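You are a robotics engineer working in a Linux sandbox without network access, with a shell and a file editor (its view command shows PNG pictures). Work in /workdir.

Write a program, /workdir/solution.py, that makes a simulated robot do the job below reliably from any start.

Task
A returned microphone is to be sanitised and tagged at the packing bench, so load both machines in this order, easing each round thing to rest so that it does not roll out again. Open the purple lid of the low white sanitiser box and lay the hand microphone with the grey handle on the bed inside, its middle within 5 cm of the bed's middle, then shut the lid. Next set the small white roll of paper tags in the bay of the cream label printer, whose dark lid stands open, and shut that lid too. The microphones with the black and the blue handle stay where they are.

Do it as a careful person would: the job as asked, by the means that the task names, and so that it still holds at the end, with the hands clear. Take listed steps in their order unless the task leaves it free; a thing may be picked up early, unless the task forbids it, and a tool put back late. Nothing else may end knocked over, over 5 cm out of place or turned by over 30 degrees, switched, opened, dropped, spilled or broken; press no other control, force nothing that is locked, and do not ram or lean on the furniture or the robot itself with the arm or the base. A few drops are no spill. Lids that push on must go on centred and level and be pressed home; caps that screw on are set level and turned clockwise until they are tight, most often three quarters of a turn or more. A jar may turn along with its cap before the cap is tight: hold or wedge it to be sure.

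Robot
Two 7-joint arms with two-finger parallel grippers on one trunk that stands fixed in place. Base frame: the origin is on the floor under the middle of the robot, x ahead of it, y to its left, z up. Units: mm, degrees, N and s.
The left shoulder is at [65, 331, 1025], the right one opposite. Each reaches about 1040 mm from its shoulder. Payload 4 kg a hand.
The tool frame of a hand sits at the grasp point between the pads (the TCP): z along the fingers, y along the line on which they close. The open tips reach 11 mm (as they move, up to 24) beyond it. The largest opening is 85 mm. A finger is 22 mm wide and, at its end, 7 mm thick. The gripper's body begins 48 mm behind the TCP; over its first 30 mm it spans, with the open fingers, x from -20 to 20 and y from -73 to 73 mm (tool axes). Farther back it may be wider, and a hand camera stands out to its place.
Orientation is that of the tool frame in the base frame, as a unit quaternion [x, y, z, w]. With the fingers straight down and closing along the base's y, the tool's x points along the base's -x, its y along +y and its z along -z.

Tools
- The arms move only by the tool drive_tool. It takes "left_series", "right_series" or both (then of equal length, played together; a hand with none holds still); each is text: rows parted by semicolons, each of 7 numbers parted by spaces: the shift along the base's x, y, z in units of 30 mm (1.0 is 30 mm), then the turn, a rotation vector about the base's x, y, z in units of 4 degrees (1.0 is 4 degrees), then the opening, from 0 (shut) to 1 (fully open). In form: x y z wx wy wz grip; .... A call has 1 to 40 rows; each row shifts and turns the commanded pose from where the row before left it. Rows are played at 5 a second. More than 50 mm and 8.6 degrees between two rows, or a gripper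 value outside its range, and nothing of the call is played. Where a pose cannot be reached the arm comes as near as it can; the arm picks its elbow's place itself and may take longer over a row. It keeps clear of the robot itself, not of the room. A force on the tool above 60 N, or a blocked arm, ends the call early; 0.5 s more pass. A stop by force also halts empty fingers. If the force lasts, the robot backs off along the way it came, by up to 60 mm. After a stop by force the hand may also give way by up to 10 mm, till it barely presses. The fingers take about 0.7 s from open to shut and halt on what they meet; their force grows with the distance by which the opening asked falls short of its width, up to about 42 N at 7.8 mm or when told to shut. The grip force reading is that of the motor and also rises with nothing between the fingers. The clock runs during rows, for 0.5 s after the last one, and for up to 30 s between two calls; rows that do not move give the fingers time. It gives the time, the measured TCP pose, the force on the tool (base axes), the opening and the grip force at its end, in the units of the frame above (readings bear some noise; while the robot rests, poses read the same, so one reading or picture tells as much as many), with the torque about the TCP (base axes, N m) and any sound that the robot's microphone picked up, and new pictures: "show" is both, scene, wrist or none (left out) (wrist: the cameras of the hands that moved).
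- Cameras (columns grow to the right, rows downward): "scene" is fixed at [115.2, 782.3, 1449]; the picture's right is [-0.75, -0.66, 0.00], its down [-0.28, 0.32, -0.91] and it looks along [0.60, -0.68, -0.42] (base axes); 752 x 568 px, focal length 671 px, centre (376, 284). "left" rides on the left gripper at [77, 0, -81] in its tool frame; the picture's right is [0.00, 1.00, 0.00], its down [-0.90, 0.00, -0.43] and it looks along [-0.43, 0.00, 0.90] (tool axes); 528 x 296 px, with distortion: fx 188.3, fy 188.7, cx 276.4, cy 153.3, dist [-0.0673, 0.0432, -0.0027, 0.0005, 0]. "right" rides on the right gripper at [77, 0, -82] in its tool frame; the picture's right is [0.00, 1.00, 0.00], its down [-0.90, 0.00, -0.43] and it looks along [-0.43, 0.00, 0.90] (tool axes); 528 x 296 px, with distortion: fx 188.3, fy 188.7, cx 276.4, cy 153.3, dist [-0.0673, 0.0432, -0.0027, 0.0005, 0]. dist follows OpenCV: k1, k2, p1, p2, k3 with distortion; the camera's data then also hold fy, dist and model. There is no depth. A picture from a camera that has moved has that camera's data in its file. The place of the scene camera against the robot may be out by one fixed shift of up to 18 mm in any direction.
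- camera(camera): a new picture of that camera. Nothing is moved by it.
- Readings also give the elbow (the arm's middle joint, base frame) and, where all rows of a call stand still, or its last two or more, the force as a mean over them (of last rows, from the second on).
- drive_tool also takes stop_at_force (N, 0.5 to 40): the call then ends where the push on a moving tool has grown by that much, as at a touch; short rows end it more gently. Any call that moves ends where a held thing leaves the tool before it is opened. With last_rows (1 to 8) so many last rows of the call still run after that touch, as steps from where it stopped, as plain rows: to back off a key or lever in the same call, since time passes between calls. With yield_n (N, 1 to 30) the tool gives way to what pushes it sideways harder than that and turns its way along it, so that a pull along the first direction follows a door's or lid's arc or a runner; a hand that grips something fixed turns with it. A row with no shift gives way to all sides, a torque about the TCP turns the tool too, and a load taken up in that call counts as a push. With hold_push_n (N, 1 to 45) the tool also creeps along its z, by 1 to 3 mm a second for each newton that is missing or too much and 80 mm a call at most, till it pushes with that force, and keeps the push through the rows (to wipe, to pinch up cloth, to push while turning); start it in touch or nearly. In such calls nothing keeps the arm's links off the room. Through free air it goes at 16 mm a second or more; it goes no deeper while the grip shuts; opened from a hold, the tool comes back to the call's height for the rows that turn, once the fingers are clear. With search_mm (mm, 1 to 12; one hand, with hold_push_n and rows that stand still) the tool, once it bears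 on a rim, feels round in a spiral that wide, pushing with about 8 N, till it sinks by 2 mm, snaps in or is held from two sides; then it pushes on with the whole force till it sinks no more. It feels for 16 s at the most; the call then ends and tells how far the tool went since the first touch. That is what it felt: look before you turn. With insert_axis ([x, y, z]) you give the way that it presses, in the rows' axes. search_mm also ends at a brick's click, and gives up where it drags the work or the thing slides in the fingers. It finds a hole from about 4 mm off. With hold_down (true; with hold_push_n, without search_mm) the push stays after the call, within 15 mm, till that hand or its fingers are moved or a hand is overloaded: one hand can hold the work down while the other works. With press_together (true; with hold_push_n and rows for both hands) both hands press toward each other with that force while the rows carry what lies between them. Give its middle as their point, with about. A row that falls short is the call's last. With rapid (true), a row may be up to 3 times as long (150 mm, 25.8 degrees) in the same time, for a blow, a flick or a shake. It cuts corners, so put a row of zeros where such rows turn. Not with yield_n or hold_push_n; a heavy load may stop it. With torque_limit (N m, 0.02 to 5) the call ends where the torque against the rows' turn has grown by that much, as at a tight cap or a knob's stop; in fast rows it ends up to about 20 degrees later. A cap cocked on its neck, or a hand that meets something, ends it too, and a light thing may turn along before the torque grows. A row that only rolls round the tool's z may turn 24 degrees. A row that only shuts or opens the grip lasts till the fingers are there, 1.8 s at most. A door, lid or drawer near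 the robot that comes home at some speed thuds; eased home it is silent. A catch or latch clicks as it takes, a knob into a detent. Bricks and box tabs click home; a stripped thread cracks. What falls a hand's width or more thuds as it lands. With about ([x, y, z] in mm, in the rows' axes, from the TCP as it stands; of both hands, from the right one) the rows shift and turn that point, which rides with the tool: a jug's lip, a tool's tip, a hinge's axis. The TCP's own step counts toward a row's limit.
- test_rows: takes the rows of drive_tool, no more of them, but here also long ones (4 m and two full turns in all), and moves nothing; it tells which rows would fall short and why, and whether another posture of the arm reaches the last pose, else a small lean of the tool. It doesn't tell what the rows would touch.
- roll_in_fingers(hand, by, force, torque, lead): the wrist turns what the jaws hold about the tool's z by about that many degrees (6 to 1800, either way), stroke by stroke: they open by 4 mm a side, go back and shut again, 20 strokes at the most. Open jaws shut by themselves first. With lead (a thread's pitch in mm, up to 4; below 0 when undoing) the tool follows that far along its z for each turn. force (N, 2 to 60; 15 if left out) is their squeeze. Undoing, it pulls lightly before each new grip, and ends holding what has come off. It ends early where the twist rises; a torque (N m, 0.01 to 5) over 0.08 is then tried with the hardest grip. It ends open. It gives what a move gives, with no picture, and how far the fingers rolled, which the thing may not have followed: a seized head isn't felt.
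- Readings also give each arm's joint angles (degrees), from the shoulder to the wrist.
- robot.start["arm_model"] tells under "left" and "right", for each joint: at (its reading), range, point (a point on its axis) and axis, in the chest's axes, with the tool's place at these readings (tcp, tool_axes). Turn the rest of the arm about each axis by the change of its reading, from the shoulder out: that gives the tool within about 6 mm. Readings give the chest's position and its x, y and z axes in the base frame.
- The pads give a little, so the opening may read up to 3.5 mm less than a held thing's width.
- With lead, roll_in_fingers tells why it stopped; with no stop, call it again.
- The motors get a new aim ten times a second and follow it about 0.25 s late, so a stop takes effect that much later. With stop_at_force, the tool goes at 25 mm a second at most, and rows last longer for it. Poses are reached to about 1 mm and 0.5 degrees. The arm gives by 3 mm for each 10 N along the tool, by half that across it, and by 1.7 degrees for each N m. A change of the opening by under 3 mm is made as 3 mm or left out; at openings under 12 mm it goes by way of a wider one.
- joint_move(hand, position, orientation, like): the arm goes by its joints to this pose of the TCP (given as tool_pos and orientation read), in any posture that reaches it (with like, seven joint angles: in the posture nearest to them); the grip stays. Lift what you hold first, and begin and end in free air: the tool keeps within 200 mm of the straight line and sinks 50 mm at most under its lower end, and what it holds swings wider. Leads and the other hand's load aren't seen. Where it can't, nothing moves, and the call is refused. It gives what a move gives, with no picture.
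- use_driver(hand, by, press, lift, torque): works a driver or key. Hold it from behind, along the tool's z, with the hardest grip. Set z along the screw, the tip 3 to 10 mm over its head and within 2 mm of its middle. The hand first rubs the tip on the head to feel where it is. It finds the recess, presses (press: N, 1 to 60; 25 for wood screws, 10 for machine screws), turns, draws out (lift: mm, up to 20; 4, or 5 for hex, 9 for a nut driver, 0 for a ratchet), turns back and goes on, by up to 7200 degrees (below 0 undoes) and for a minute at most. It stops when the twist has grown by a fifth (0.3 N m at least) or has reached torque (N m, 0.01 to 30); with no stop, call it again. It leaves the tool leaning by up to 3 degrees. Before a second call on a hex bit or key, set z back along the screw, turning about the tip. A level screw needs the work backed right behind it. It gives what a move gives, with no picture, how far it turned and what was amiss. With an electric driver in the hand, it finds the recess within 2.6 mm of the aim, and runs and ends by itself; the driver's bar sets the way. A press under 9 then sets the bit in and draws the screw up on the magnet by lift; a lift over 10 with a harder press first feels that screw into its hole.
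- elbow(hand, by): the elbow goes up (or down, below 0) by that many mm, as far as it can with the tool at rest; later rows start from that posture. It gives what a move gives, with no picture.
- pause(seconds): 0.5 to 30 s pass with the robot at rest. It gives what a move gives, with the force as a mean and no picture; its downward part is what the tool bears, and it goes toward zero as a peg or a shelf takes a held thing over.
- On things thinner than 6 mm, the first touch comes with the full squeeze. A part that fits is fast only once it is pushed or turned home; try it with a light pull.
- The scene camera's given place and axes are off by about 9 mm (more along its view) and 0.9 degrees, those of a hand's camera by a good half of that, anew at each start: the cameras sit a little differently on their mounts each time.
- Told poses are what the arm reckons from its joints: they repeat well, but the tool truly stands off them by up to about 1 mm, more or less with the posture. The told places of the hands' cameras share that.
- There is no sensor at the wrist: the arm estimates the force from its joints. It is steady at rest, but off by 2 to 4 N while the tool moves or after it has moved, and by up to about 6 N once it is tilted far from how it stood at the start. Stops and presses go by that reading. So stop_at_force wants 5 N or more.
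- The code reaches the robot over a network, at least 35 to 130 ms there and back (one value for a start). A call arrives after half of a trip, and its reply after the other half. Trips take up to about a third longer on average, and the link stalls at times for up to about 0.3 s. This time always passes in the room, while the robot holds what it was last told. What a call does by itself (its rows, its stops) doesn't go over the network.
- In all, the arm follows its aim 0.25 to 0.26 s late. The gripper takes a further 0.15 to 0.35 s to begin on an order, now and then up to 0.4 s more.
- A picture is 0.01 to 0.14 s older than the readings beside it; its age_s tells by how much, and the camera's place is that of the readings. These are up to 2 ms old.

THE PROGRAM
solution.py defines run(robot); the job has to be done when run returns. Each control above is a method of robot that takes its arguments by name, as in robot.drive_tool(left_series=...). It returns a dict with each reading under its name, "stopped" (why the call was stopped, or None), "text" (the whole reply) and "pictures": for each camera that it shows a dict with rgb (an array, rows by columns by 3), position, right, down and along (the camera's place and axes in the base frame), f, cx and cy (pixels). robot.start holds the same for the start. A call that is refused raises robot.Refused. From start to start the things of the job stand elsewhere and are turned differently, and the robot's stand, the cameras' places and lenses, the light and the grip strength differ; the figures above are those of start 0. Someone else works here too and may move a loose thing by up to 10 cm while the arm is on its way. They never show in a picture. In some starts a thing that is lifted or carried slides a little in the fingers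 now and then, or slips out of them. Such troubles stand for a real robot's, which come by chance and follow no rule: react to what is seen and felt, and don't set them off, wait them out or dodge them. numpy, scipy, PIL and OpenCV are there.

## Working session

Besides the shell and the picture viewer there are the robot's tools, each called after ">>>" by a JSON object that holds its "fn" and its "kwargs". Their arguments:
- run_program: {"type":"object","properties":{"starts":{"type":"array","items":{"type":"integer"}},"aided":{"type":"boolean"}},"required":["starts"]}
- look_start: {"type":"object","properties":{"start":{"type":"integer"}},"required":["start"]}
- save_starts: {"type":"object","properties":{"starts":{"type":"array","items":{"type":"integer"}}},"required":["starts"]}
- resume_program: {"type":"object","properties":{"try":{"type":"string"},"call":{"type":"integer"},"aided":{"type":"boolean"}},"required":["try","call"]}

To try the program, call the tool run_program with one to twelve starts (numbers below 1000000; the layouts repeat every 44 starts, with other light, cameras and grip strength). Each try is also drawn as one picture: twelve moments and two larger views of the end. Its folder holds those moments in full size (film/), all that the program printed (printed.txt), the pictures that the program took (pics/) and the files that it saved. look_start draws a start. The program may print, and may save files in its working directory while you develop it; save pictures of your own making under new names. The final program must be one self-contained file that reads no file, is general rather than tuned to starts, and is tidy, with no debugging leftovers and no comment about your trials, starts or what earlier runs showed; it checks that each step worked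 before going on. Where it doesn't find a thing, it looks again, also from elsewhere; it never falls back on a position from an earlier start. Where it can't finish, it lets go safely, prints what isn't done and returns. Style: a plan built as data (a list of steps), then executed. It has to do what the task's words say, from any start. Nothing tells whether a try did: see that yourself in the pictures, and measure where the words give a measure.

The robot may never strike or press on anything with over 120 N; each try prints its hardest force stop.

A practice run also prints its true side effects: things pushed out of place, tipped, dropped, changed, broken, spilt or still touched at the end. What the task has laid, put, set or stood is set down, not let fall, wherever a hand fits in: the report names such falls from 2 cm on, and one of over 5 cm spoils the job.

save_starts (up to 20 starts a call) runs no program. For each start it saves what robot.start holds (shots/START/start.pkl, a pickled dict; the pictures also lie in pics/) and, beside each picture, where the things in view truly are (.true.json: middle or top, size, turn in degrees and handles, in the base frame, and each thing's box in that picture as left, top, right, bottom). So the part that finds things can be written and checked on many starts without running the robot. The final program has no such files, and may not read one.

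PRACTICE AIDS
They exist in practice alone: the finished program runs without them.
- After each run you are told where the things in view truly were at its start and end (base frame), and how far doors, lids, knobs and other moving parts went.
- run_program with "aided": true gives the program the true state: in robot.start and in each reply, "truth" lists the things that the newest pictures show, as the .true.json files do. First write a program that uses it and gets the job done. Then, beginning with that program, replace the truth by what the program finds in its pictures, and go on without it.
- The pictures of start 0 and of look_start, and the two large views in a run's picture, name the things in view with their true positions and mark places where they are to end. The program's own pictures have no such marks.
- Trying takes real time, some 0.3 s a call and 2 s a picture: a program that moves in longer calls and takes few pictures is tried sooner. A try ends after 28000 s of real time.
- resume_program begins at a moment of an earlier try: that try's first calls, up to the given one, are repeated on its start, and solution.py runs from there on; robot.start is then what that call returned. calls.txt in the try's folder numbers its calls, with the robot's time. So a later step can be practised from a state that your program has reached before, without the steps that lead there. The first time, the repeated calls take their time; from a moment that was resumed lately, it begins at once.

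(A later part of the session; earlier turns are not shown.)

>>> {"fn": "run_program", "kwargs": {"starts": [3000,3003,3005,3009,3011,3014,3017,3020,3024,3026,3030,3034]}}

```text
start 3000: the program ran to its end; ended at 288 s after 139 calls; force stops 0; side effects: none; picture: runs/031_start3000/film.png
truly, at the start (base frame, mm): microphone sanitiser lid middle [367.0, 876.0, 966.0], turned to -0.0 degrees (shut 0.0, open 100.0); hand microphone middle [162.0, 729.0, 902.0], turned -45.0 degrees; tag roll middle [532.0, 234.0, 895.0], turned -159.0 degrees; label printer roll bay top [764.0, 509.0, 942.0], turned -45.0 degrees; label printer lid middle [825.0, 570.0, 992.0], turned to 100.0 degrees (shut 0.0, open 100.0); field recorder  switch middle [360.0, 516.0, 919.0], turned to -7.0 degrees (shut -7.0, open 7.0); field recorder record key middle [410.0, 474.0, 917.0], slid to -0.0 (shut 0.0, open 3.0); battery pack middle [325.0, 382.0, 890.0], turned -35.0 degrees; battery pack middle [247.0, 460.0, 890.0], turned -45.0 degrees; field recorder battery lid middle [465.0, 568.0, 936.0], turned to -0.0 degrees (shut 0.0, open 100.0); field recorder middle [449.0, 550.0, 904.0], turned -41.0 degrees; uncrimped badge middle [587.0, 134.0, 883.0], turned -45.0 degrees; uncrimped badge middle [636.0, 85.0, 883.0], turned -45.0 degrees; uncrimped badge middle [686.0, 35.0, 883.0], turned -45.0 degrees; label printer power switch middle [640.0, 463.0, 944.0], turned to -7.0 degrees (shut -7.0, open 7.0); hand microphone middle [77.0, 616.0, 902.0], turned -35.0 degrees
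truly, at the end (base frame, mm): microphone sanitiser lid middle [367.0, 876.0, 966.0], turned to -0.0 degrees (shut 0.0, open 100.0); label printer roll bay top [764.0, 509.0, 942.0], turned -45.0 degrees; label printer lid middle [761.0, 507.0, 971.0], turned to -0.0 degrees (shut 0.0, open 100.0); battery pack middle [325.0, 382.0, 890.0], turned -35.0 degrees; field recorder record key middle [410.0, 474.0, 917.0], slid to -0.0 (shut 0.0, open 3.0); uncrimped badge middle [587.0, 134.0, 883.0], turned -45.0 degrees; field recorder  switch middle [360.0, 516.0, 919.0], turned to -7.0 degrees (shut -7.0, open 7.0); label printer power switch middle [640.0, 463.0, 944.0], turned to -7.0 degrees (shut -7.0, open 7.0); label printer print key middle [686.0, 403.0, 942.0], slid to -0.0 (shut 0.0, open 3.0); battery pack middle [247.0, 460.0, 890.0], turned -45.0 degrees; field recorder battery lid middle [465.0, 568.0, 936.0], turned to -0.0 degrees (shut 0.0, open 100.0); field recorder middle [449.0, 550.0, 904.0], turned -41.0 degrees; uncrimped badge middle [636.0, 85.0, 883.0], turned -45.0 degrees; badge press lever middle [833.0, 239.0, 1120.0], turned to -42.0 degrees (shut -42.0, open 0.0)
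truly, parts that move: microphone sanitiser lid turns from 0 (shut) to 100 (open) degrees: -0 at the start, -0 to 97.5 on the way, -0 at the end; label printer lid turns from 0 (shut) to 100 (open) degrees: 100 at the start, -0 to 100 on the way, -0 at the end; field recorder  switch turns from -7 (shut) to 7 (open) degrees: -7 at the start, -7 to -7 on the way, -7 at the end; field recorder record key slides from 0 (shut) to 3 (open) mm: -0 at the start, -0 to -0 on the way, -0 at the end; field recorder battery lid turns from 0 (shut) to 100 (open) degrees: -0 at the start, -0 to -0 on the way, -0 at the end; label printer power switch turns from -7 (shut) to 7 (open) degrees: -7 at the start, -7 to -7 on the way, -7 at the end; label printer print key slides from 0 (shut) to 3 (open) mm: -0 at the start, -0 to -0 on the way, -0 at the end; badge press lever turns from -42 (shut) to 0 (open) degrees: -42 at the start, -42 to -42 on the way, -42 at the end
Both machines are loaded and shut.

start 3003: the program ran to its end; ended at 274 s after 133 calls; force stops 0; side effects: none; picture: runs/031_start3003/film.png
truly, at the start (base frame, mm): microphone sanitiser lid middle [879.0, 410.0, 966.0], turned to -0.0 degrees (shut 0.0, open 100.0); hand microphone middle [630.0, 451.0, 902.0], turned -90.0 degrees; tag roll middle [592.0, -144.0, 895.0], turned 37.0 degrees; label printer roll bay top [900.0, -130.0, 942.0], turned -90.0 degrees; label printer lid middle [986.0, -130.0, 992.0], turned to 100.0 degrees (shut 0.0, open 100.0); battery pack middle [500.0, 90.0, 890.0], turned -80.0 degrees; uncrimped badge middle [510.0, -270.0, 883.0], turned -90.0 degrees; field recorder record key middle [626.0, 95.0, 917.0], slid to -0.0 (shut 0.0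, open 3.0); battery pack middle [500.0, 200.0, 890.0], turned -90.0 degrees; field recorder  switch middle [619.0, 160.0, 919.0], turned to -7.0 degrees (shut -7.0, open 7.0); uncrimped badge middle [510.0, -340.0, 883.0], turned -90.0 degrees; hand microphone middle [490.0, 431.0, 902.0], turned -80.0 degrees
truly, at the end (base frame, mm): microphone sanitiser lid middle [879.0, 410.0, 966.0], turned to -0.0 degrees (shut 0.0, open 100.0); tag roll middle [902.0, -133.0, 957.0], turned 30.0 degrees; label printer roll bay top [901.0, -133.0, 942.0], turned -91.0 degrees; label printer lid middle [898.0, -133.0, 971.0], turned to -0.0 degrees (shut 0.0, open 100.0); battery pack middle [500.0, 200.0, 890.0], turned -90.0 degrees; uncrimped badge middle [510.0, -270.0, 883.0], turned -90.0 degrees; uncrimped badge middle [510.0, -340.0, 883.0], turned -90.0 degrees; hand microphone middle [490.0, 431.0, 902.0], turned -80.0 degrees; field recorder  switch middle [619.0, 160.0, 919.0], turned to -7.0 degrees (shut -7.0, open 7.0); battery pack middle [500.0, 90.0, 890.0], turned -80.0 degrees; badge press lever middle [758.0, -370.0, 1120.0], turned to -42.0 degrees (shut -42.0, open 0.0); uncrimped badge middle [510.0, -410.0, 883.0], turned -90.0 degrees; hand microphone middle [560.0, 441.0, 902.0], turned -85.0 degrees; field recorder record key middle [626.0, 95.0, 917.0], slid to -0.0 (shut 0.0, open 3.0); field recorder middle [707.0, 121.0, 904.0], turned -86.0 degrees; field recorder battery lid middle [731.0, 123.0, 936.0], turned to -0.0 degrees (shut 0.0, open 100.0)
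truly, parts that move: microphone sanitiser lid turns from 0 (shut) to 100 (open) degrees: -0 at the start, -0 to 97 on the way, -0 at the end; label printer lid turns from 0 (shut) to 100 (open) degrees: 100 at the start, -0 to 100 on the way, -0 at the end; field recorder record key slides from 0 (shut) to 3 (open) mm: -0 at the start, -0 to -0 on the way, -0 at the end; field recorder  switch turns from -7 (shut) to 7 (open) degrees: -7 at the start, -7 to -7 on the way, -7 at the end; field recorder battery lid turns from 0 (shut) to 100 (open) degrees: -0 at the start, -0 to -0 on the way, -0 at the end; badge press lever turns from -42 (shut) to 0 (open) degrees: -42 at the start, -42 to -42 on the way, -42 at the end; microphone sanitiser start key slides from 0 (shut) to 3 (open) mm: -0 at the start, -0 to -0 on the way, -0 at the end; microphone sanitiser power switch turns from -7 (shut) to 7 (open) degrees: -7 at the start, -7 to -7 on the way, -7 at the end
Both machines are loaded and shut.

start 3005: the program ran to its end; ended at 276 s after 133 calls; force stops 0; side effects: none; picture: runs/031_start3005/film.png
truly, at the start (base frame, mm): microphone sanitiser lid middle [879.0, 460.0, 966.0], turned to -0.0 degrees (shut 0.0, open 100.0); hand microphone middle [630.0, 501.0, 902.0], turned -90.0 degrees; tag roll middle [548.0, -114.0, 895.0], turned 33.0 degrees; label printer roll bay top [900.0, -80.0, 942.0], turned -90.0 degrees; label printer lid middle [986.0, -80.0, 992.0], turned to 100.0 degrees (shut 0.0, open 100.0); uncrimped badge middle [510.0, -220.0, 883.0], turned -90.0 degrees; battery pack middle [500.0, 140.0, 890.0], turned -80.0 degrees; field recorder record key middle [626.0, 145.0, 917.0], slid to -0.0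 (shut 0.0, open 3.0); uncrimped badge middle [510.0, -290.0, 883.0], turned -90.0 degrees; label printer print key middle [770.0, -100.0, 942.0], slid to -0.0 (shut 0.0, open 3.0); label printer power switch middle [780.0, -25.0, 944.0], turned to -7.0 degrees (shut -7.0, open 7.0); field recorder  switch middle [619.0, 210.0, 919.0], turned to -7.0 degrees (shut -7.0, open 7.0); badge press lever middle [758.0, -320.0, 1120.0], turned to -42.0 degrees (shut -42.0, open 0.0); hand microphone middle [490.0, 481.0, 902.0], turned -80.0 degrees; battery pack middle [500.0, 250.0, 890.0], turned -90.0 degrees; uncrimped badge middle [510.0, -360.0, 883.0], turned -90.0 degrees
truly, at the end (base frame, mm): microphone sanitiser lid middle [879.0, 460.0, 966.0], turned to -0.0 degrees (shut 0.0, open 100.0); tag roll middle [901.0, -80.0, 957.0], turned 33.0 degrees; label printer roll bay top [900.0, -80.0, 942.0], turned -90.0 degrees; label printer lid middle [897.0, -80.0, 971.0], turned to -0.0 degrees (shut 0.0, open 100.0); battery pack middle [500.0, 250.0, 890.0], turned -90.0 degrees; uncrimped badge middle [510.0, -220.0, 883.0], turned -90.0 degrees; uncrimped badge middle [510.0, -290.0, 883.0], turned -90.0 degrees; battery pack middle [500.0, 140.0, 890.0], turned -80.0 degrees; field recorder  switch middle [619.0, 210.0, 919.0], turned to -7.0 degrees (shut -7.0, open 7.0); uncrimped badge middle [510.0, -360.0, 883.0], turned -90.0 degrees; badge press lever middle [758.0, -320.0, 1120.0], turned to -42.0 degrees (shut -42.0, open 0.0); field recorder record key middle [626.0, 145.0, 917.0], slid to -0.0 (shut 0.0, open 3.0); hand microphone middle [490.0, 481.0, 902.0], turned -80.0 degrees; hand microphone middle [560.0, 491.0, 902.0], turned -85.0 degrees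; field recorder middle [707.0, 171.0, 904.0], turned -86.0 degrees; field recorder battery lid middle [731.0, 173.0, 936.0], turned to -0.0 degrees (shut 0.0, open 100.0)
truly, parts that move: microphone sanitiser lid turns from 0 (shut) to 100 (open) degrees: -0 at the start, -0 to 96.4 on the way, -0 at the end; label printer lid turns from 0 (shut) to 100 (open) degrees: 100 at the start, -0 to 100 on the way, -0 at the end; field recorder record key slides from 0 (shut) to 3 (open) mm: -0 at the start, -0 to -0 on the way, -0 at the end; label printer print key slides from 0 (shut) to 3 (open) mm: -0 at the start, -0 to -0 on the way, -0 at the end; label printer power switch turns from -7 (shut) to 7 (open) degrees: -7 at the start, -7 to -7 on the way, -7 at the end; field recorder  switch turns from -7 (shut) to 7 (open) degrees: -7 at the start, -7 to -7 on the way, -7 at the end; badge press lever turns from -42 (shut) to 0 (open) degrees: -42 at the start, -42 to -42 on the way, -42 at the end; microphone sanitiser start key slides from 0 (shut) to 3 (open) mm: -0 at the start, -0 to -0 on the way, -0 at the end
Both machines are loaded and shut.

start 3009: the program ran to its end; ended at 333 s after 154 calls; force stops 0; side effects: none; picture: runs/031_start3009/film.png
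truly, at the start (base frame, mm): microphone sanitiser lid middle [876.0, -366.0, 966.0], turned to -0.0 degrees (shut 0.0, open 100.0); hand microphone middle [669.0, -259.0, 902.0], turned -161.0 degrees; tag roll middle [288.0, -469.0, 895.0], turned -18.0 degrees; label printer roll bay top [509.0, -763.0, 942.0], turned -135.0 degrees; label printer lid middle [570.0, -824.0, 992.0], turned to 100.0 degrees (shut 0.0, open 100.0); hand microphone middle [616.0, -77.0, 902.0], turned -125.0 degrees; field recorder record key middle [475.0, -410.0, 917.0], slid to -0.0 (shut 0.0, open 3.0); battery pack middle [382.0, -325.0, 890.0], turned -125.0 degrees; hand microphone middle [673.0, -119.0, 902.0], turned -130.0 degrees; battery pack middle [460.0, -247.0, 890.0], turned -135.0 degrees; field recorder  switch middle [516.0, -360.0, 919.0], turned to -7.0 degrees (shut -7.0, open 7.0); label printer power switch middle [463.0, -640.0, 944.0], turned to -7.0 degrees (shut -7.0, open 7.0); field recorder battery lid middle [569.0, -465.0, 936.0], turned to -0.0 degrees (shut 0.0, open 100.0); label printer print key middle [403.0, -686.0, 942.0], slid to -0.0 (shut 0.0, open 3.0); field recorder middle [550.0, -449.0, 904.0], turned -131.0 degrees; uncrimped badge middle [135.0, -587.0, 883.0], turned -135.0 degrees
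truly, at the end (base frame, mm): microphone sanitiser lid middle [876.0, -366.0, 966.0], turned to -0.0 degrees (shut 0.0, open 100.0); microphone sanitiser bed top [877.0, -367.0, 920.0], turned -135.0 degrees; label printer roll bay top [510.0, -764.0, 942.0], turned -135.0 degrees; label printer lid middle [507.0, -761.0, 971.0], turned to -0.0 degrees (shut 0.0, open 100.0); battery pack middle [460.0, -247.0, 890.0], turned -135.0 degrees; field recorder  switch middle [516.0, -360.0, 919.0], turned to -7.0 degrees (shut -7.0, open 7.0); battery pack middle [382.0, -325.0, 890.0], turned -125.0 degrees; field recorder record key middle [475.0, -410.0, 917.0], slid to -0.0 (shut 0.0, open 3.0); field recorder battery lid middle [569.0, -465.0, 936.0], turned to -0.0 degrees (shut 0.0, open 100.0); field recorder middle [550.0, -449.0, 904.0], turned -131.0 degrees; hand microphone middle [616.0, -77.0, 902.0], turned -125.0 degrees; hand microphone middle [673.0, -119.0, 902.0], turned -130.0 degrees; microphone sanitiser start key middle [746.0, -336.0, 922.0], slid to -0.0 (shut 0.0, open 3.0)
truly, parts that move: microphone sanitiser lid turns from 0 (shut) to 100 (open) degrees: -0 at the start, -0 to 97.1 on the way, -0 at the end; label printer lid turns from 0 (shut) to 100 (open) degrees: 100 at the start, -0 to 100 on the way, -0 at the end; field recorder record key slides from 0 (shut) to 3 (open) mm: -0 at the start, -0 to -0 on the way, -0 at the end; field recorder  switch turns from -7 (shut) to 7 (open) degrees: -7 at the start, -7 to -7 on the way, -7 at the end; label printer power switch turns from -7 (shut) to 7 (open) degrees: -7 at the start, -7 to -7 on the way, -7 at the end; field recorder battery lid turns from 0 (shut) to 100 (open) degrees: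 -0 at the start, -0 to -0 on the way, -0 at the end; label printer print key slides from 0 (shut) to 3 (open) mm: -0 at the start, -0 to -0 on the way, -0 at the end; badge press lever turns from -42 (shut) to 0 (open) degrees: -42 at the start, -42 to -42 on the way, -42 at the end
Could not set the tag roll in the bay: the tag roll is no longer where it was seen.
Both machines are loaded and shut.

start 3011: the program ran to its end; ended at 292 s after 133 calls; force stops 0; side effects: none; picture: runs/031_start3011/film.png
truly, at the start (base frame, mm): microphone sanitiser lid middle [879.0, 460.0, 966.0], turned to -0.0 degrees (shut 0.0, open 100.0); hand microphone middle [651.0, 400.0, 902.0], turned 93.0 degrees; tag roll middle [557.0, -19.0, 895.0], turned 29.0 degrees; label printer roll bay top [900.0, -80.0, 942.0], turned -90.0 degrees; label printer lid middle [986.0, -80.0, 992.0], turned to 100.0 degrees (shut 0.0, open 100.0); battery pack middle [500.0, 250.0, 890.0], turned -90.0 degrees; battery pack middle [500.0, 140.0, 890.0], turned -80.0 degrees; field recorder  switch middle [619.0, 210.0, 919.0], turned to -7.0 degrees (shut -7.0, open 7.0); hand microphone middle [490.0, 481.0, 902.0], turned -80.0 degrees; field recorder record key middle [626.0, 145.0, 917.0], slid to -0.0 (shut 0.0, open 3.0); uncrimped badge middle [510.0, -220.0, 883.0], turned -90.0 degrees; hand microphone middle [560.0, 491.0, 902.0], turned -85.0 degrees; uncrimped badge middle [510.0, -290.0, 883.0], turned -90.0 degrees; field recorder middle [707.0, 171.0, 904.0], turned -86.0 degrees; field recorder battery lid middle [731.0, 173.0, 936.0], turned to -0.0 degrees (shut 0.0, open 100.0)
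truly, at the end (base frame, mm): microphone sanitiser lid middle [879.0, 460.0, 966.0], turned to -0.0 degrees (shut 0.0, open 100.0); tag roll middle [902.0, -80.0, 957.0], turned 18.0 degrees; label printer roll bay top [900.0, -80.0, 942.0], turned -90.0 degrees; label printer lid middle [897.0, -80.0, 971.0], turned to -0.0 degrees (shut 0.0, open 100.0); battery pack middle [500.0, 250.0, 890.0], turned -90.0 degrees; uncrimped badge middle [510.0, -220.0, 883.0], turned -90.0 degrees; uncrimped badge middle [510.0, -290.0, 883.0], turned -90.0 degrees; battery pack middle [500.0, 140.0, 890.0], turned -80.0 degrees; field recorder  switch middle [619.0, 210.0, 919.0], turned to -7.0 degrees (shut -7.0, open 7.0); uncrimped badge middle [510.0, -360.0, 883.0], turned -90.0 degrees; badge press lever middle [758.0, -320.0, 1120.0], turned to -42.0 degrees (shut -42.0, open 0.0); field recorder record key middle [626.0, 145.0, 917.0], slid to -0.0 (shut 0.0, open 3.0); hand microphone middle [490.0, 481.0, 902.0], turned -80.0 degrees; hand microphone middle [560.0, 491.0, 902.0], turned -85.0 degrees; field recorder middle [707.0, 171.0, 904.0], turned -86.0 degrees; field recorder battery lid middle [731.0, 173.0, 936.0], turned to -0.0 degrees (shut 0.0, open 100.0)
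truly, parts that move: microphone sanitiser lid turns from 0 (shut) to 100 (open) degrees: -0 at the start, -0 to 97.1 on the way, -0 at the end; label printer lid turns from 0 (shut) to 100 (open) degrees: 100 at the start, -0 to 100 on the way, -0 at the end; field recorder  switch turns from -7 (shut) to 7 (open) degrees: -7 at the start, -7 to -7 on the way, -7 at the end; field recorder record key slides from 0 (shut) to 3 (open) mm: -0 at the start, -0 to -0 on the way, -0 at the end; field recorder battery lid turns from 0 (shut) to 100 (open) degrees: -0 at the start, -0 to -0 on the way, -0 at the end; badge press lever turns from -42 (shut) to 0 (open) degrees: -42 at the start, -42 to -42 on the way, -42 at the end; microphone sanitiser start key slides from 0 (shut) to 3 (open) mm: -0 at the start, -0 to -0 on the way, -0 at the end; microphone sanitiser power switch turns from -7 (shut) to 7 (open) degrees: -7 at the start, -7 to -7 on the way, -7 at the end
Both machines are loaded and shut.

start 3014: the program ran to its end; ended at 376 s after 178 calls; force stops 0; side effects: none; picture: runs/031_start3014/film.png
truly, at the start (base frame, mm): microphone sanitiser lid middle [879.0, 460.0, 966.0], turned to -0.0 degrees (shut 0.0, open 100.0); hand microphone middle [648.0, 430.0, 902.0], turned -76.0 degrees; tag roll middle [556.0, -101.0, 895.0], turned -10.0 degrees; label printer roll bay top [900.0, -80.0, 942.0], turned -90.0 degrees; label printer lid middle [986.0, -80.0, 992.0], turned to 100.0 degrees (shut 0.0, open 100.0); uncrimped badge middle [510.0, -220.0, 883.0], turned -90.0 degrees; uncrimped badge middle [510.0, -290.0, 883.0], turned -90.0 degrees; battery pack middle [500.0, 140.0, 890.0], turned -80.0 degrees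; hand microphone middle [490.0, 481.0, 902.0], turned -80.0 degrees; foam windscreen middle [530.0, 770.0, 912.0]; uncrimped badge middle [510.0, -360.0, 883.0], turned -90.0 degrees; hand microphone middle [560.0, 491.0, 902.0], turned -85.0 degrees; field recorder record key middle [626.0, 145.0, 917.0], slid to -0.0 (shut 0.0, open 3.0); foam windscreen middle [530.0, 860.0, 912.0]
truly, at the end (base frame, mm): microphone sanitiser lid middle [879.0, 460.0, 966.0], turned to -0.0 degrees (shut 0.0, open 100.0); tag roll middle [900.0, -80.0, 957.0], turned 12.0 degrees; label printer roll bay top [900.0, -80.0, 942.0], turned -90.0 degrees; label printer lid middle [897.0, -80.0, 971.0], turned to -0.0 degrees (shut 0.0, open 100.0); battery pack middle [500.0, 250.0, 890.0], turned -90.0 degrees; uncrimped badge middle [510.0, -220.0, 883.0], turned -90.0 degrees; uncrimped badge middle [510.0, -290.0, 883.0], turned -90.0 degrees; battery pack middle [500.0, 140.0, 890.0], turned -80.0 degrees; field recorder  switch middle [619.0, 210.0, 919.0], turned to -7.0 degrees (shut -7.0, open 7.0); uncrimped badge middle [510.0, -360.0, 883.0], turned -90.0 degrees; badge press lever middle [758.0, -320.0, 1120.0], turned to -42.0 degrees (shut -42.0, open 0.0); field recorder record key middle [626.0, 145.0, 917.0], slid to -0.0 (shut 0.0, open 3.0); hand microphone middle [490.0, 481.0, 902.0], turned -80.0 degrees; hand microphone middle [560.0, 491.0, 902.0], turned -85.0 degrees; field recorder middle [707.0, 171.0, 904.0], turned -86.0 degrees; field recorder battery lid middle [731.0, 173.0, 936.0], turned to -0.0 degrees (shut 0.0, open 100.0)
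truly, parts that move: microphone sanitiser lid turns from 0 (shut) to 100 (open) degrees: -0 at the start, -0 to 97 on the way, -0 at the end; label printer lid turns from 0 (shut) to 100 (open) degrees: 100 at the start, -0 to 100 on the way, -0 at the end; field recorder record key slides from 0 (shut) to 3 (open) mm: -0 at the start, -0 to -0 on the way, -0 at the end; field recorder  switch turns from -7 (shut) to 7 (open) degrees: -7 at the start, -7 to -7 on the way, -7 at the end; field recorder battery lid turns from 0 (shut) to 100 (open) degrees: -0 at the start, -0 to -0 on the way, -0 at the end; badge press lever turns from -42 (shut) to 0 (open) degrees: -42 at the start, -42 to -42 on the way, -42 at the end; microphone sanitiser start key slides from 0 (shut) to 3 (open) mm: -0 at the start, -0 to -0 on the way, -0 at the end; microphone sanitiser power switch turns from -7 (shut) to 7 (open) degrees: -7 at the start, -7 to -7 on the way, -7 at the end
Could not lay the grey microphone on the bed: the grey microphone is no longer where it was seen.
Could not set the tag roll in the bay: it slipped out of the right hand.
Both machines are loaded and shut.

start 3017: the program ran to its end; ended at 311 s after 148 calls; force stops 0; side effects: none; picture: runs/031_start3017/film.png
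truly, at the start (base frame, mm): microphone sanitiser lid middle [911.0, -331.0, 966.0], turned to -0.0 degrees (shut 0.0, open 100.0); hand microphone middle [721.0, -208.0, 902.0], turned 26.0 degrees; tag roll middle [293.0, -557.0, 895.0], turned 178.0 degrees; label printer roll bay top [545.0, -728.0, 942.0], turned -135.0 degrees; label printer lid middle [606.0, -789.0, 992.0], turned to 100.0 degrees (shut 0.0, open 100.0); label printer power switch middle [499.0, -604.0, 944.0], turned to -7.0 degrees (shut -7.0, open 7.0); label printer print key middle [439.0, -650.0, 942.0], slid to -0.0 (shut 0.0, open 3.0); field recorder record key middle [510.0, -375.0, 917.0], slid to -0.0 (shut 0.0, open 3.0); hand microphone middle [651.0, -41.0, 902.0], turned -125.0 degrees; badge press lever middle [275.0, -798.0, 1120.0], turned to -42.0 degrees (shut -42.0, open 0.0); battery pack middle [495.0, -212.0, 890.0], turned -135.0 degrees; field recorder battery lid middle [604.0, -430.0, 936.0], turned to -0.0 degrees (shut 0.0, open 100.0); battery pack middle [417.0, -290.0, 890.0], turned -125.0 degrees; field recorder  switch middle [551.0, -324.0, 919.0], turned to -7.0 degrees (shut -7.0, open 7.0); uncrimped badge middle [170.0, -551.0, 883.0], turned -135.0 degrees; field recorder middle [586.0, -414.0, 904.0], turned -131.0 degrees
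truly, at the end (base frame, mm): microphone sanitiser lid middle [912.0, -331.0, 966.0], turned to -0.0 degrees (shut 0.0, open 100.0); microphone sanitiser bed top [913.0, -332.0, 920.0], turned -135.0 degrees; label printer roll bay top [545.0, -728.0, 942.0], turned -135.0 degrees; label printer lid middle [543.0, -726.0, 971.0], turned to -0.0 degrees (shut 0.0, open 100.0); battery pack middle [417.0, -290.0, 890.0], turned -125.0 degrees; field recorder  switch middle [551.0, -324.0, 919.0], turned to -7.0 degrees (shut -7.0, open 7.0); battery pack middle [495.0, -212.0, 890.0], turned -135.0 degrees; field recorder record key middle [510.0, -375.0, 917.0], slid to -0.0 (shut 0.0, open 3.0); field recorder battery lid middle [604.0, -430.0, 936.0], turned to -0.0 degrees (shut 0.0, open 100.0); field recorder middle [586.0, -414.0, 904.0], turned -131.0 degrees; hand microphone middle [651.0, -41.0, 902.0], turned -125.0 degrees; hand microphone middle [708.0, -84.0, 902.0], turned -130.0 degrees; label printer power switch middle [499.0, -604.0, 944.0], turned to -7.0 degrees (shut -7.0, open 7.0)
truly, parts that move: microphone sanitiser lid turns from 0 (shut) to 100 (open) degrees: -0 at the start, -0 to 97.6 on the way, -0 at the end; label printer lid turns from 0 (shut) to 100 (open) degrees: 100 at the start, -0 to 100 on the way, -0 at the end; label printer power switch turns from -7 (shut) to 7 (open) degrees: -7 at the start, -7 to -7 on the way, -7 at the end; label printer print key slides from 0 (shut) to 3 (open) mm: -0 at the start, -0 to -0 on the way, -0 at the end; field recorder record key slides from 0 (shut) to 3 (open) mm: -0 at the start, -0 to -0 on the way, -0 at the end; badge press lever turns from -42 (shut) to 0 (open) degrees: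 -42 at the start, -42 to -42 on the way, -42 at the end; field recorder battery lid turns from 0 (shut) to 100 (open) degrees: -0 at the start, -0 to -0 on the way, -0 at the end; field recorder  switch turns from -7 (shut) to 7 (open) degrees: -7 at the start, -7 to -7 on the way, -7 at the end
Could not lay the grey microphone on the bed: the grey microphone is no longer where it was seen.
Both machines are loaded and shut.

start 3020: the program ran to its end; ended at 330 s after 148 calls; force stops 0; side effects: none; picture: runs/031_start3020/film.png
truly, at the start (base frame, mm): microphone sanitiser lid middle [879.0, 460.0, 966.0], turned to -0.0 degrees (shut 0.0, open 100.0); hand microphone middle [666.0, 390.0, 902.0], turned -107.0 degrees; tag roll middle [577.0, -46.0, 895.0], turned -133.0 degrees; label printer roll bay top [900.0, -80.0, 942.0], turned -90.0 degrees; label printer lid middle [986.0, -80.0, 992.0], turned to 100.0 degrees (shut 0.0, open 100.0); uncrimped badge middle [510.0, -220.0, 883.0], turned -90.0 degrees; uncrimped badge middle [510.0, -290.0, 883.0], turned -90.0 degrees; battery pack middle [500.0, 140.0, 890.0], turned -80.0 degrees; uncrimped badge middle [510.0, -360.0, 883.0], turned -90.0 degrees; hand microphone middle [490.0, 481.0, 902.0], turned -80.0 degrees; foam windscreen middle [530.0, 770.0, 912.0]; field recorder record key middle [626.0, 145.0, 917.0], slid to -0.0 (shut 0.0, open 3.0)
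truly, at the end (base frame, mm): microphone sanitiser lid middle [879.0, 460.0, 966.0], turned to -0.0 degrees (shut 0.0, open 100.0); tag roll middle [900.0, -79.0, 957.0], turned -143.0 degrees; label printer roll bay top [900.0, -80.0, 942.0], turned -90.0 degrees; label printer lid middle [897.0, -80.0, 971.0], turned to -0.0 degrees (shut 0.0, open 100.0); battery pack middle [500.0, 250.0, 890.0], turned -90.0 degrees; uncrimped badge middle [510.0, -220.0, 883.0], turned -90.0 degrees; uncrimped badge middle [510.0, -290.0, 883.0], turned -90.0 degrees; battery pack middle [500.0, 140.0, 890.0], turned -80.0 degrees; field recorder  switch middle [619.0, 210.0, 919.0], turned to -7.0 degrees (shut -7.0, open 7.0); uncrimped badge middle [510.0, -360.0, 883.0], turned -90.0 degrees; badge press lever middle [758.0, -320.0, 1120.0], turned to -42.0 degrees (shut -42.0, open 0.0); field recorder record key middle [626.0, 145.0, 917.0], slid to -0.0 (shut 0.0, open 3.0); hand microphone middle [490.0, 481.0, 902.0], turned -80.0 degrees; hand microphone middle [560.0, 491.0, 902.0], turned -85.0 degrees; field recorder middle [707.0, 171.0, 904.0], turned -86.0 degrees; field recorder battery lid middle [731.0, 173.0, 936.0], turned to -0.0 degrees (shut 0.0, open 100.0)
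truly, parts that move: microphone sanitiser lid turns from 0 (shut) to 100 (open) degrees: -0 at the start, -0 to 97.6 on the way, -0 at the end; label printer lid turns from 0 (shut) to 100 (open) degrees: 100 at the start, -0 to 100 on the way, -0 at the end; field recorder record key slides from 0 (shut) to 3 (open) mm: -0 at the start, -0 to -0 on the way, -0 at the end; field recorder  switch turns from -7 (shut) to 7 (open) degrees: -7 at the start, -7 to -7 on the way, -7 at the end; field recorder battery lid turns from 0 (shut) to 100 (open) degrees: -0 at the start, -0 to -0 on the way, -0 at the end; badge press lever turns from -42 (shut) to 0 (open) degrees: -42 at the start, -42 to -42 on the way, -42 at the end; microphone sanitiser start key slides from 0 (shut) to 3 (open) mm: -0 at the start, -0 to -0 on the way, -0 at the end; microphone sanitiser power switch turns from -7 (shut) to 7 (open) degrees: -7 at the start, -7 to -7 on the way, -7 at the end
Could not lay the grey microphone on the bed: the grey microphone is no longer where it was seen.
Both machines are loaded and shut.

start 3024: the program ran to its end; ended at 280 s after 133 calls; force stops 0; side effects: none; picture: runs/031_start3024/film.png
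truly, at the start (base frame, mm): microphone sanitiser lid middle [876.0, -367.0, 966.0], turned to -0.0 degrees (shut 0.0, open 100.0); hand microphone middle [729.0, -162.0, 902.0], turned -135.0 degrees; tag roll middle [279.0, -472.0, 895.0], turned 134.0 degrees; label printer roll bay top [509.0, -764.0, 942.0], turned -135.0 degrees; label printer lid middle [570.0, -825.0, 992.0], turned to 100.0 degrees (shut 0.0, open 100.0); hand microphone middle [616.0, -77.0, 902.0], turned -125.0 degrees; field recorder record key middle [474.0, -410.0, 917.0], slid to -0.0 (shut 0.0, open 3.0); hand microphone middle [673.0, -120.0, 902.0], turned -130.0 degrees; battery pack middle [382.0, -325.0, 890.0], turned -125.0 degrees; battery pack middle [460.0, -247.0, 890.0], turned -135.0 degrees; field recorder  switch middle [516.0, -360.0, 919.0], turned to -7.0 degrees (shut -7.0, open 7.0); field recorder battery lid middle [568.0, -465.0, 936.0], turned to -0.0 degrees (shut 0.0, open 100.0); label printer power switch middle [463.0, -640.0, 944.0], turned to -7.0 degrees (shut -7.0, open 7.0); field recorder middle [550.0, -449.0, 904.0], turned -131.0 degrees; label printer print key middle [403.0, -686.0, 942.0], slid to -0.0 (shut 0.0, open 3.0); badge press lever middle [239.0, -833.0, 1120.0], turned to -42.0 degrees (shut -42.0, open 0.0)
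truly, at the end (base frame, mm): microphone sanitiser lid middle [876.0, -367.0, 966.0], turned to -0.0 degrees (shut 0.0, open 100.0); microphone sanitiser bed top [877.0, -368.0, 920.0], turned -135.0 degrees; label printer roll bay top [509.0, -764.0, 942.0], turned -135.0 degrees; label printer lid middle [507.0, -762.0, 971.0], turned to -0.0 degrees (shut 0.0, open 100.0); battery pack middle [460.0, -247.0, 890.0], turned -135.0 degrees; field recorder  switch middle [516.0, -360.0, 919.0], turned to -7.0 degrees (shut -7.0, open 7.0); battery pack middle [382.0, -325.0, 890.0], turned -125.0 degrees; field recorder record key middle [474.0, -410.0, 917.0], slid to -0.0 (shut 0.0, open 3.0); field recorder battery lid middle [568.0, -465.0, 936.0], turned to -0.0 degrees (shut 0.0, open 100.0); field recorder middle [550.0, -449.0, 904.0], turned -131.0 degrees; hand microphone middle [616.0, -77.0, 902.0], turned -125.0 degrees; hand microphone middle [673.0, -120.0, 902.0], turned -130.0 degrees; microphone sanitiser start key middle [746.0, -336.0, 922.0], slid to -0.0 (shut 0.0, open 3.0)
truly, parts that move: microphone sanitiser lid turns from 0 (shut) to 100 (open) degrees: -0 at the start, -0 to 96.8 on the way, -0 at the end; label printer lid turns from 0 (shut) to 100 (open) degrees: 100 at the start, -0 to 100 on the way, -0 at the end; field recorder record key slides from 0 (shut) to 3 (open) mm: -0 at the start, -0 to -0 on the way, -0 at the end; field recorder  switch turns from -7 (shut) to 7 (open) degrees: -7 at the start, -7 to -7 on the way, -7 at the end; field recorder battery lid turns from 0 (shut) to 100 (open) degrees: -0 at the start, -0 to -0 on the way, -0 at the end; label printer power switch turns from -7 (shut) to 7 (open) degrees: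 -7 at the start, -7 to -7 on the way, -7 at the end; label printer print key slides from 0 (shut) to 3 (open) mm: -0 at the start, -0 to -0 on the way, -0 at the end; badge press lever turns from -42 (shut) to 0 (open) degrees: -42 at the start, -42 to -42 on the way, -42 at the end
Both machines are loaded and shut.

start 3026: the program ran to its end; ended at 286 s after 133 calls; force stops 0; side effects: none; picture: runs/031_start3026/film.png
truly, at the start (base frame, mm): microphone sanitiser lid middle [911.0, -331.0, 966.0], turned to -0.0 degrees (shut 0.0, open 100.0); hand microphone middle [639.0, -213.0, 902.0], turned 127.0 degrees; tag roll middle [270.0, -472.0, 895.0], turned -29.0 degrees; label printer roll bay top [544.0, -728.0, 942.0], turned -135.0 degrees; label printer lid middle [605.0, -789.0, 992.0], turned to 100.0 degrees (shut 0.0, open 100.0); field recorder record key middle [510.0, -375.0, 917.0], slid to -0.0 (shut 0.0, open 3.0); battery pack middle [417.0, -290.0, 890.0], turned -125.0 degrees; hand microphone middle [651.0, -42.0, 902.0], turned -125.0 degrees; label printer power switch middle [498.0, -605.0, 944.0], turned to -7.0 degrees (shut -7.0, open 7.0); field recorder  switch middle [551.0, -324.0, 919.0], turned to -7.0 degrees (shut -7.0, open 7.0); label printer print key middle [438.0, -651.0, 942.0], slid to -0.0 (shut 0.0, open 3.0); field recorder battery lid middle [604.0, -430.0, 936.0], turned to -0.0 degrees (shut 0.0, open 100.0); battery pack middle [495.0, -212.0, 890.0], turned -135.0 degrees; field recorder middle [585.0, -414.0, 904.0], turned -131.0 degrees; uncrimped badge middle [170.0, -552.0, 883.0], turned -135.0 degrees; hand microphone middle [708.0, -84.0, 902.0], turned -130.0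 degrees
truly, at the end (base frame, mm): microphone sanitiser lid middle [911.0, -332.0, 966.0], turned to -0.0 degrees (shut 0.0, open 100.0); microphone sanitiser bed top [912.0, -333.0, 920.0], turned -135.0 degrees; label printer roll bay top [545.0, -728.0, 942.0], turned -135.0 degrees; label printer lid middle [542.0, -726.0, 971.0], turned to -0.0 degrees (shut 0.0, open 100.0); battery pack middle [417.0, -290.0, 890.0], turned -125.0 degrees; field recorder  switch middle [551.0, -324.0, 919.0], turned to -7.0 degrees (shut -7.0, open 7.0); battery pack middle [495.0, -212.0, 890.0], turned -135.0 degrees; field recorder record key middle [510.0, -375.0, 917.0], slid to -0.0 (shut 0.0, open 3.0); field recorder battery lid middle [604.0, -430.0, 936.0], turned to -0.0 degrees (shut 0.0, open 100.0); field recorder middle [585.0, -414.0, 904.0], turned -131.0 degrees; hand microphone middle [651.0, -42.0, 902.0], turned -125.0 degrees; hand microphone middle [708.0, -84.0, 902.0], turned -130.0 degrees; label printer power switch middle [498.0, -605.0, 944.0], turned to -7.0 degrees (shut -7.0, open 7.0)
truly, parts that move: microphone sanitiser lid turns from 0 (shut) to 100 (open) degrees: -0 at the start, -0 to 97.6 on the way, -0 at the end; label printer lid turns from 0 (shut) to 100 (open) degrees: 100 at the start, -0 to 100 on the way, -0 at the end; field recorder record key slides from 0 (shut) to 3 (open) mm: -0 at the start, -0 to -0 on the way, -0 at the end; label printer power switch turns from -7 (shut) to 7 (open) degrees: -7 at the start, -7 to -7 on the way, -7 at the end; field recorder  switch turns from -7 (shut) to 7 (open) degrees: -7 at the start, -7 to -7 on the way, -7 at the end; label printer print key slides from 0 (shut) to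 3 (open) mm: -0 at the start, -0 to -0 on the way, -0 at the end; field recorder battery lid turns from 0 (shut) to 100 (open) degrees: -0 at the start, -0 to -0 on the way, -0 at the end; badge press lever turns from -42 (shut) to 0 (open) degrees: -42 at the start, -42 to -42 on the way, -42 at the end
Both machines are loaded and shut.

start 3030: the program ran to its end; ended at 363 s after 172 calls; force stops 0; side effects: none; picture: runs/031_start3030/film.png
truly, at the start (base frame, mm): microphone sanitiser lid middle [879.0, 460.0, 966.0], turned to -0.0 degrees (shut 0.0, open 100.0); hand microphone middle [643.0, 368.0, 902.0], turned 96.0 degrees; tag roll middle [583.0, 17.0, 895.0], turned -44.0 degrees; label printer roll bay top [900.0, -80.0, 942.0], turned -90.0 degrees; label printer lid middle [986.0, -80.0, 992.0], turned to 100.0 degrees (shut 0.0, open 100.0); uncrimped badge middle [510.0, -220.0, 883.0], turned -90.0 degrees; battery pack middle [500.0, 140.0, 890.0], turned -80.0 degrees; uncrimped badge middle [510.0, -290.0, 883.0], turned -90.0 degrees; field recorder record key middle [626.0, 145.0, 917.0], slid to -0.0 (shut 0.0, open 3.0); battery pack middle [500.0, 250.0, 890.0], turned -90.0 degrees; uncrimped badge middle [510.0, -360.0, 883.0], turned -90.0 degrees; field recorder  switch middle [619.0, 210.0, 919.0], turned to -7.0 degrees (shut -7.0, open 7.0)
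truly, at the end (base frame, mm): microphone sanitiser lid middle [879.0, 460.0, 966.0], turned to -0.0 degrees (shut 0.0, open 100.0); tag roll middle [899.0, -80.0, 957.0], turned -65.0 degrees; label printer roll bay top [900.0, -80.0, 942.0], turned -90.0 degrees; label printer lid middle [897.0, -80.0, 971.0], turned to -0.0 degrees (shut 0.0, open 100.0); battery pack middle [500.0, 250.0, 890.0], turned -90.0 degrees; uncrimped badge middle [510.0, -220.0, 883.0], turned -90.0 degrees; uncrimped badge middle [510.0, -290.0, 883.0], turned -90.0 degrees; battery pack middle [500.0, 140.0, 890.0], turned -80.0 degrees; field recorder  switch middle [619.0, 210.0, 919.0], turned to -7.0 degrees (shut -7.0, open 7.0); uncrimped badge middle [510.0, -360.0, 883.0], turned -90.0 degrees; badge press lever middle [758.0, -320.0, 1120.0], turned to -42.0 degrees (shut -42.0, open 0.0); field recorder record key middle [626.0, 145.0, 917.0], slid to -0.0 (shut 0.0, open 3.0); hand microphone middle [490.0, 481.0, 902.0], turned -80.0 degrees; hand microphone middle [560.0, 491.0, 902.0], turned -85.0 degrees; field recorder middle [707.0, 171.0, 904.0], turned -86.0 degrees; field recorder battery lid middle [731.0, 173.0, 936.0], turned to -0.0 degrees (shut 0.0, open 100.0)
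truly, parts that move: microphone sanitiser lid turns from 0 (shut) to 100 (open) degrees: -0 at the start, -0 to 97.3 on the way, -0 at the end; label printer lid turns from 0 (shut) to 100 (open) degrees: 100 at the start, -0 to 100 on the way, -0 at the end; field recorder record key slides from 0 (shut) to 3 (open) mm: -0 at the start, -0 to -0 on the way, -0 at the end; field recorder  switch turns from -7 (shut) to 7 (open) degrees: -7 at the start, -7 to -7 on the way, -7 at the end; field recorder battery lid turns from 0 (shut) to 100 (open) degrees: -0 at the start, -0 to -0 on the way, -0 at the end; badge press lever turns from -42 (shut) to 0 (open) degrees: -42 at the start, -42 to -42 on the way, -42 at the end; microphone sanitiser start key slides from 0 (shut) to 3 (open) mm: -0 at the start, -0 to -0 on the way, -0 at the end; microphone sanitiser power switch turns from -7 (shut) to 7 (open) degrees: -7 at the start, -7 to -7 on the way, -7 at the end
Could not lay the grey microphone on the bed: the fingers met something on the way down.
Could not set the tag roll in the bay: it slipped out of the right hand.
Both machines are loaded and shut.

start 3034: the program ran to its end; ended at 297 s after 139 calls; force stops 0; side effects: none; picture: runs/031_start3034/film.png
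truly, at the start (base frame, mm): microphone sanitiser lid middle [876.0, -366.0, 966.0], turned to -0.0 degrees (shut 0.0, open 100.0); hand microphone middle [642.0, -273.0, 902.0], turned -143.0 degrees; tag roll middle [204.0, -549.0, 895.0], turned 8.0 degrees; label printer roll bay top [509.0, -763.0, 942.0], turned -135.0 degrees; label printer lid middle [570.0, -824.0, 992.0], turned to 100.0 degrees (shut 0.0, open 100.0); hand microphone middle [616.0, -77.0, 902.0], turned -125.0 degrees; battery pack middle [460.0, -247.0, 890.0], turned -135.0 degrees; hand microphone middle [673.0, -119.0, 902.0], turned -130.0 degrees; battery pack middle [382.0, -325.0, 890.0], turned -125.0 degrees; field recorder record key middle [475.0, -410.0, 917.0], slid to -0.0 (shut 0.0, open 3.0); field recorder  switch middle [516.0, -360.0, 919.0], turned to -7.0 degrees (shut -7.0, open 7.0); uncrimped badge middle [135.0, -587.0, 883.0], turned -135.0 degrees; label printer power switch middle [463.0, -640.0, 944.0], turned to -7.0 degrees (shut -7.0, open 7.0); field recorder battery lid middle [569.0, -465.0, 936.0], turned to -0.0 degrees (shut 0.0, open 100.0); field recorder middle [550.0, -449.0, 904.0], turned -131.0 degrees; label printer print key middle [403.0, -686.0, 942.0], slid to -0.0 (shut 0.0, open 3.0)
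truly, at the end (base frame, mm): microphone sanitiser lid middle [876.0, -367.0, 966.0], turned to -0.0 degrees (shut 0.0, open 100.0); label printer roll bay top [510.0, -764.0, 942.0], turned -135.0 degrees; label printer lid middle [507.0, -761.0, 971.0], turned to -0.0 degrees (shut 0.0, open 100.0); battery pack middle [460.0, -247.0, 890.0], turned -135.0 degrees; field recorder  switch middle [516.0, -360.0, 919.0], turned to -7.0 degrees (shut -7.0, open 7.0); battery pack middle [382.0, -325.0, 890.0], turned -125.0 degrees; field recorder record key middle [475.0, -410.0, 917.0], slid to -0.0 (shut 0.0, open 3.0); field recorder battery lid middle [569.0, -465.0, 936.0], turned to -0.0 degrees (shut 0.0, open 100.0); field recorder middle [550.0, -449.0, 904.0], turned -131.0 degrees; hand microphone middle [616.0, -77.0, 902.0], turned -125.0 degrees; hand microphone middle [673.0, -119.0, 902.0], turned -130.0 degrees; microphone sanitiser start key middle [746.0, -336.0, 922.0], slid to -0.0 (shut 0.0, open 3.0)
truly, parts that move: microphone sanitiser lid turns from 0 (shut) to 100 (open) degrees: -0 at the start, -0 to 97 on the way, -0 at the end; label printer lid turns from 0 (shut) to 100 (open) degrees: 100 at the start, -0 to 100 on the way, -0 at the end; field recorder record key slides from 0 (shut) to 3 (open) mm: -0 at the start, -0 to -0 on the way, -0 at the end; field recorder  switch turns from -7 (shut) to 7 (open) degrees: -7 at the start, -7 to -7 on the way, -7 at the end; label printer power switch turns from -7 (shut) to 7 (open) degrees: -7 at the start, -7 to -7 on the way, -7 at the end; field recorder battery lid turns from 0 (shut) to 100 (open) degrees: -0 at the start, -0 to -0 on the way, -0 at the end; label printer print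 key slides from 0 (shut) to 3 (open) mm: -0 at the start, -0 to -0 on the way, -0 at the end; microphone sanitiser start key slides from 0 (shut) to 3 (open) mm: -0 at the start, -0 to -0 on the way, -0 at the end
Both machines are loaded and shut.
```

```bash
cd /workdir/dev; python check.py 031
```

```text
3000; grey microphone 5 mm off (view -2); tag roll 12 mm off (view -2)
3003; grey microphone 4 mm off (view -4); tag roll 7 mm off (view -2)
3005; grey microphone 4 mm off (view -2); tag roll 12 mm off (view -3)
3009; grey microphone 6 mm off (view -3); tag roll 4 mm off (view -2)
3011; grey microphone 8 mm off (view -2); tag roll 6 mm off (view -3)
3014; grey microphone 9 mm off (view -2); tag roll 1 mm off (view -3)
3017; grey microphone 3 mm off (view -2); tag roll 1 mm off (view -2)
3020; grey microphone 4 mm off (view -2); tag roll 8 mm off (view -3)
3024; grey microphone 7 mm off (view -2); tag roll 9 mm off (view -2)
3026; grey microphone 4 mm off (view -4); tag roll 11 mm off (view -2)
3030; grey microphone 3 mm off (view -2); tag roll 7 mm off (view -3)
3034; grey microphone 14 mm off (view -2); tag roll 9 mm off (view -2)
```

View /workdir/dev/m.png

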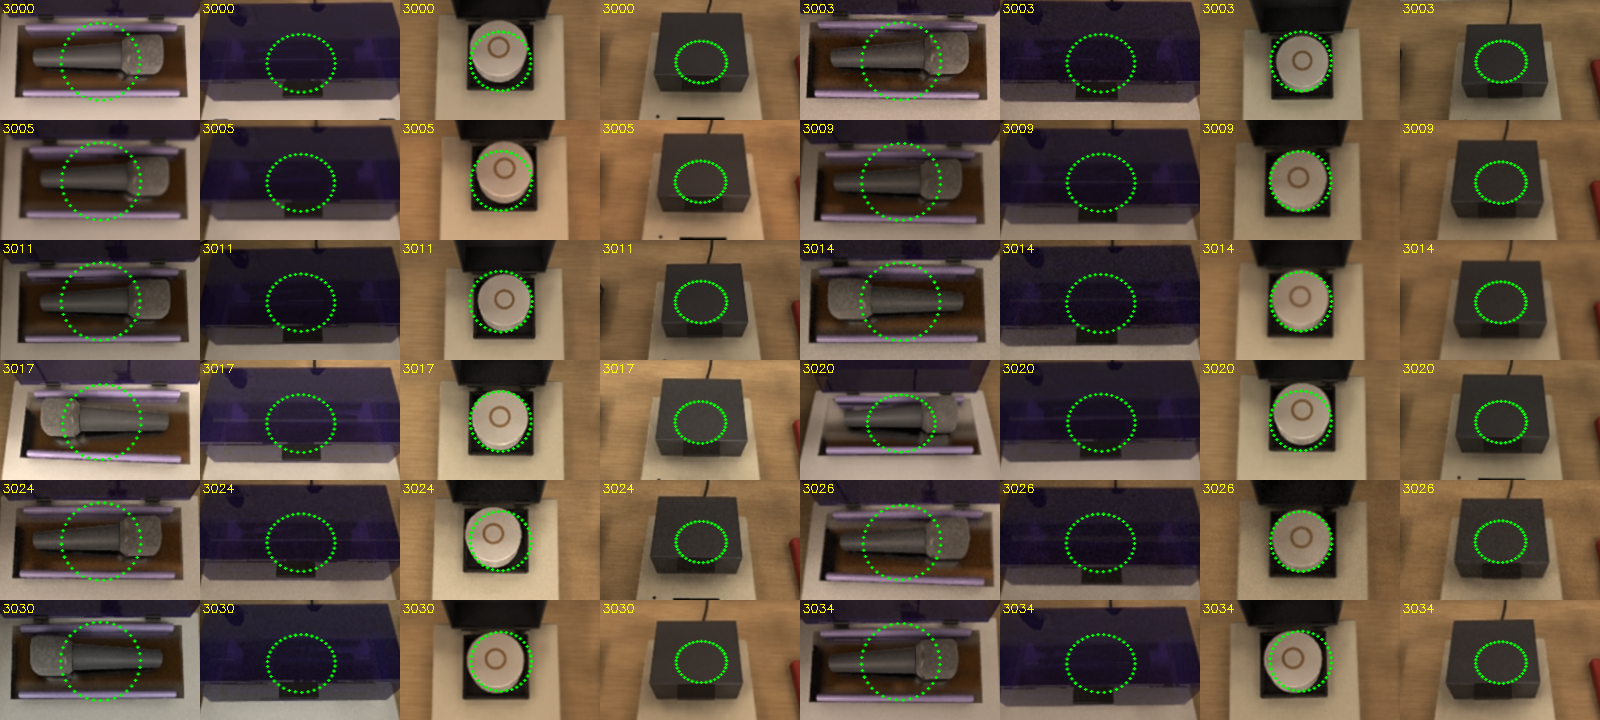

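```bash
cd /workdir; sed -n 95,135p runs/031_start3003/calls.txt | cut -c1-170; ls runs/031_start3003/pics; echo; sed -n 25,50p runs/031_start3030/calls.txt | cut -c1-170; ls runs/031_start3030/pics | head -20; cat dev/pm.py
```

```text
95 199.0 s drive_tool
96 200.4 s drive_tool
97 201.4 s pause
98 201.5 s camera
99 205.2 s drive_tool
100 206.2 s pause
101 206.3 s camera
102 207.7 s drive_tool
103 210.3 s drive_tool
104 214.8 s drive_tool
105 215.9 s pause
106 215.9 s camera
107 217.9 s drive_tool
108 220.9 s drive_tool
109 222.0 s drive_tool
110 223.8 s drive_tool
111 224.9 s drive_tool
112 226.0 s pause
113 226.1 s camera
114 228.5 s drive_tool
115 229.6 s pause
116 229.6 s camera
117 233.2 s drive_tool
118 235.8 s drive_tool
119 237.1 s drive_tool
120 240.1 s drive_tool
121 241.6 s drive_tool
122 242.9 s drive_tool
123 244.5 s drive_tool
124 245.5 s pause
125 245.6 s camera
126 250.7 s drive_tool
127 255.0 s drive_tool
128 263.2 s drive_tool
129 264.3 s drive_tool
130 265.7 s drive_tool
131 266.7 s pause
132 266.8 s camera
133 273.9 s drive_tool
000_left.json
000_left.png
000_right.json
000_right.png
000_scene.json
000_scene.png
007_left.json
007_left.png
011_right.json
011_right.png
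015_left.json
015_left.png
019_left.json
019_left.png
023_left.json
023_left.png
026_left.json
026_left.png
036_left.json
036_left.png
040_left.json
040_left.png
045_left.json
045_left.png
049_left.json
049_left.png
055_left.json
055_left.png
064_left.json
064_left.png
068_left.json
068_left.png
079_left.json
079_left.png
089_left.json
089_left.png
094_left.json
094_left.png
097_right.json
097_right.png
101_right.json
101_right.png
104_right.json
104_right.png
108_right.json
108_right.png
111_right.json
111_right.png
115_right.json
115_right.png
118_right.json
118_right.png
122_right.json
122_right.png
126_right.json
126_right.png
131_right.json
131_right.png
139_right.json
139_right.png
143_right.json
143_right.png
153_right.json
153_right.png
161_right.json
161_right.png

25 69.2 s drive_tool
26 70.3 s pause
27 70.5 s camera
28 74.0 s drive_tool
29 75.1 s pause
30 75.2 s camera
31 83.8 s drive_tool
32 85.4 s drive_tool
33 86.5 s pause
34 86.6 s camera
35 90.7 s drive_tool
36 92.3 s drive_tool
37 96.3 s drive_tool
38 98.0 s joint_move
39 98.8 s drive_tool
40 99.6 s joint_move
41 103.6 s drive_tool
42 104.7 s pause
43 104.8 s camera
44 108.2 s drive_tool
45 109.3 s pause
46 109.4 s camera
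47 118.5 s drive_tool
48 119.9 s drive_tool
49 121.0 s pause
50 121.2 s camera
000_left.json
000_left.png
000_right.json
000_right.png
000_scene.json
000_scene.png
007_left.json
007_left.png
011_right.json
011_right.png
015_left.json
015_left.png
019_left.json
019_left.png
023_left.json
023_left.png
026_left.json
026_left.png
036_left.json
036_left.png
import sys, cv2, numpy as np
d=sys.argv[1]; sc=float(sys.argv[2]); cols=int(sys.argv[3]); names=sys.argv[4:]
ims=[]
for n in names:
    im=cv2.imread(f"{d}/{n}.png"); im=cv2.resize(im,None,fx=sc,fy=sc,interpolation=cv2.INTER_CUBIC)
    cv2.putText(im,n,(5,20),0,0.6,(0,255,255),2); ims.append(im)
while len(ims)%cols: ims.append(ims[0]*0)
cv2.imwrite('/workdir/dev/m.png',np.vstack([np.hstack(ims[i:i+cols]) for i in range(0,len(ims),cols)]))
```

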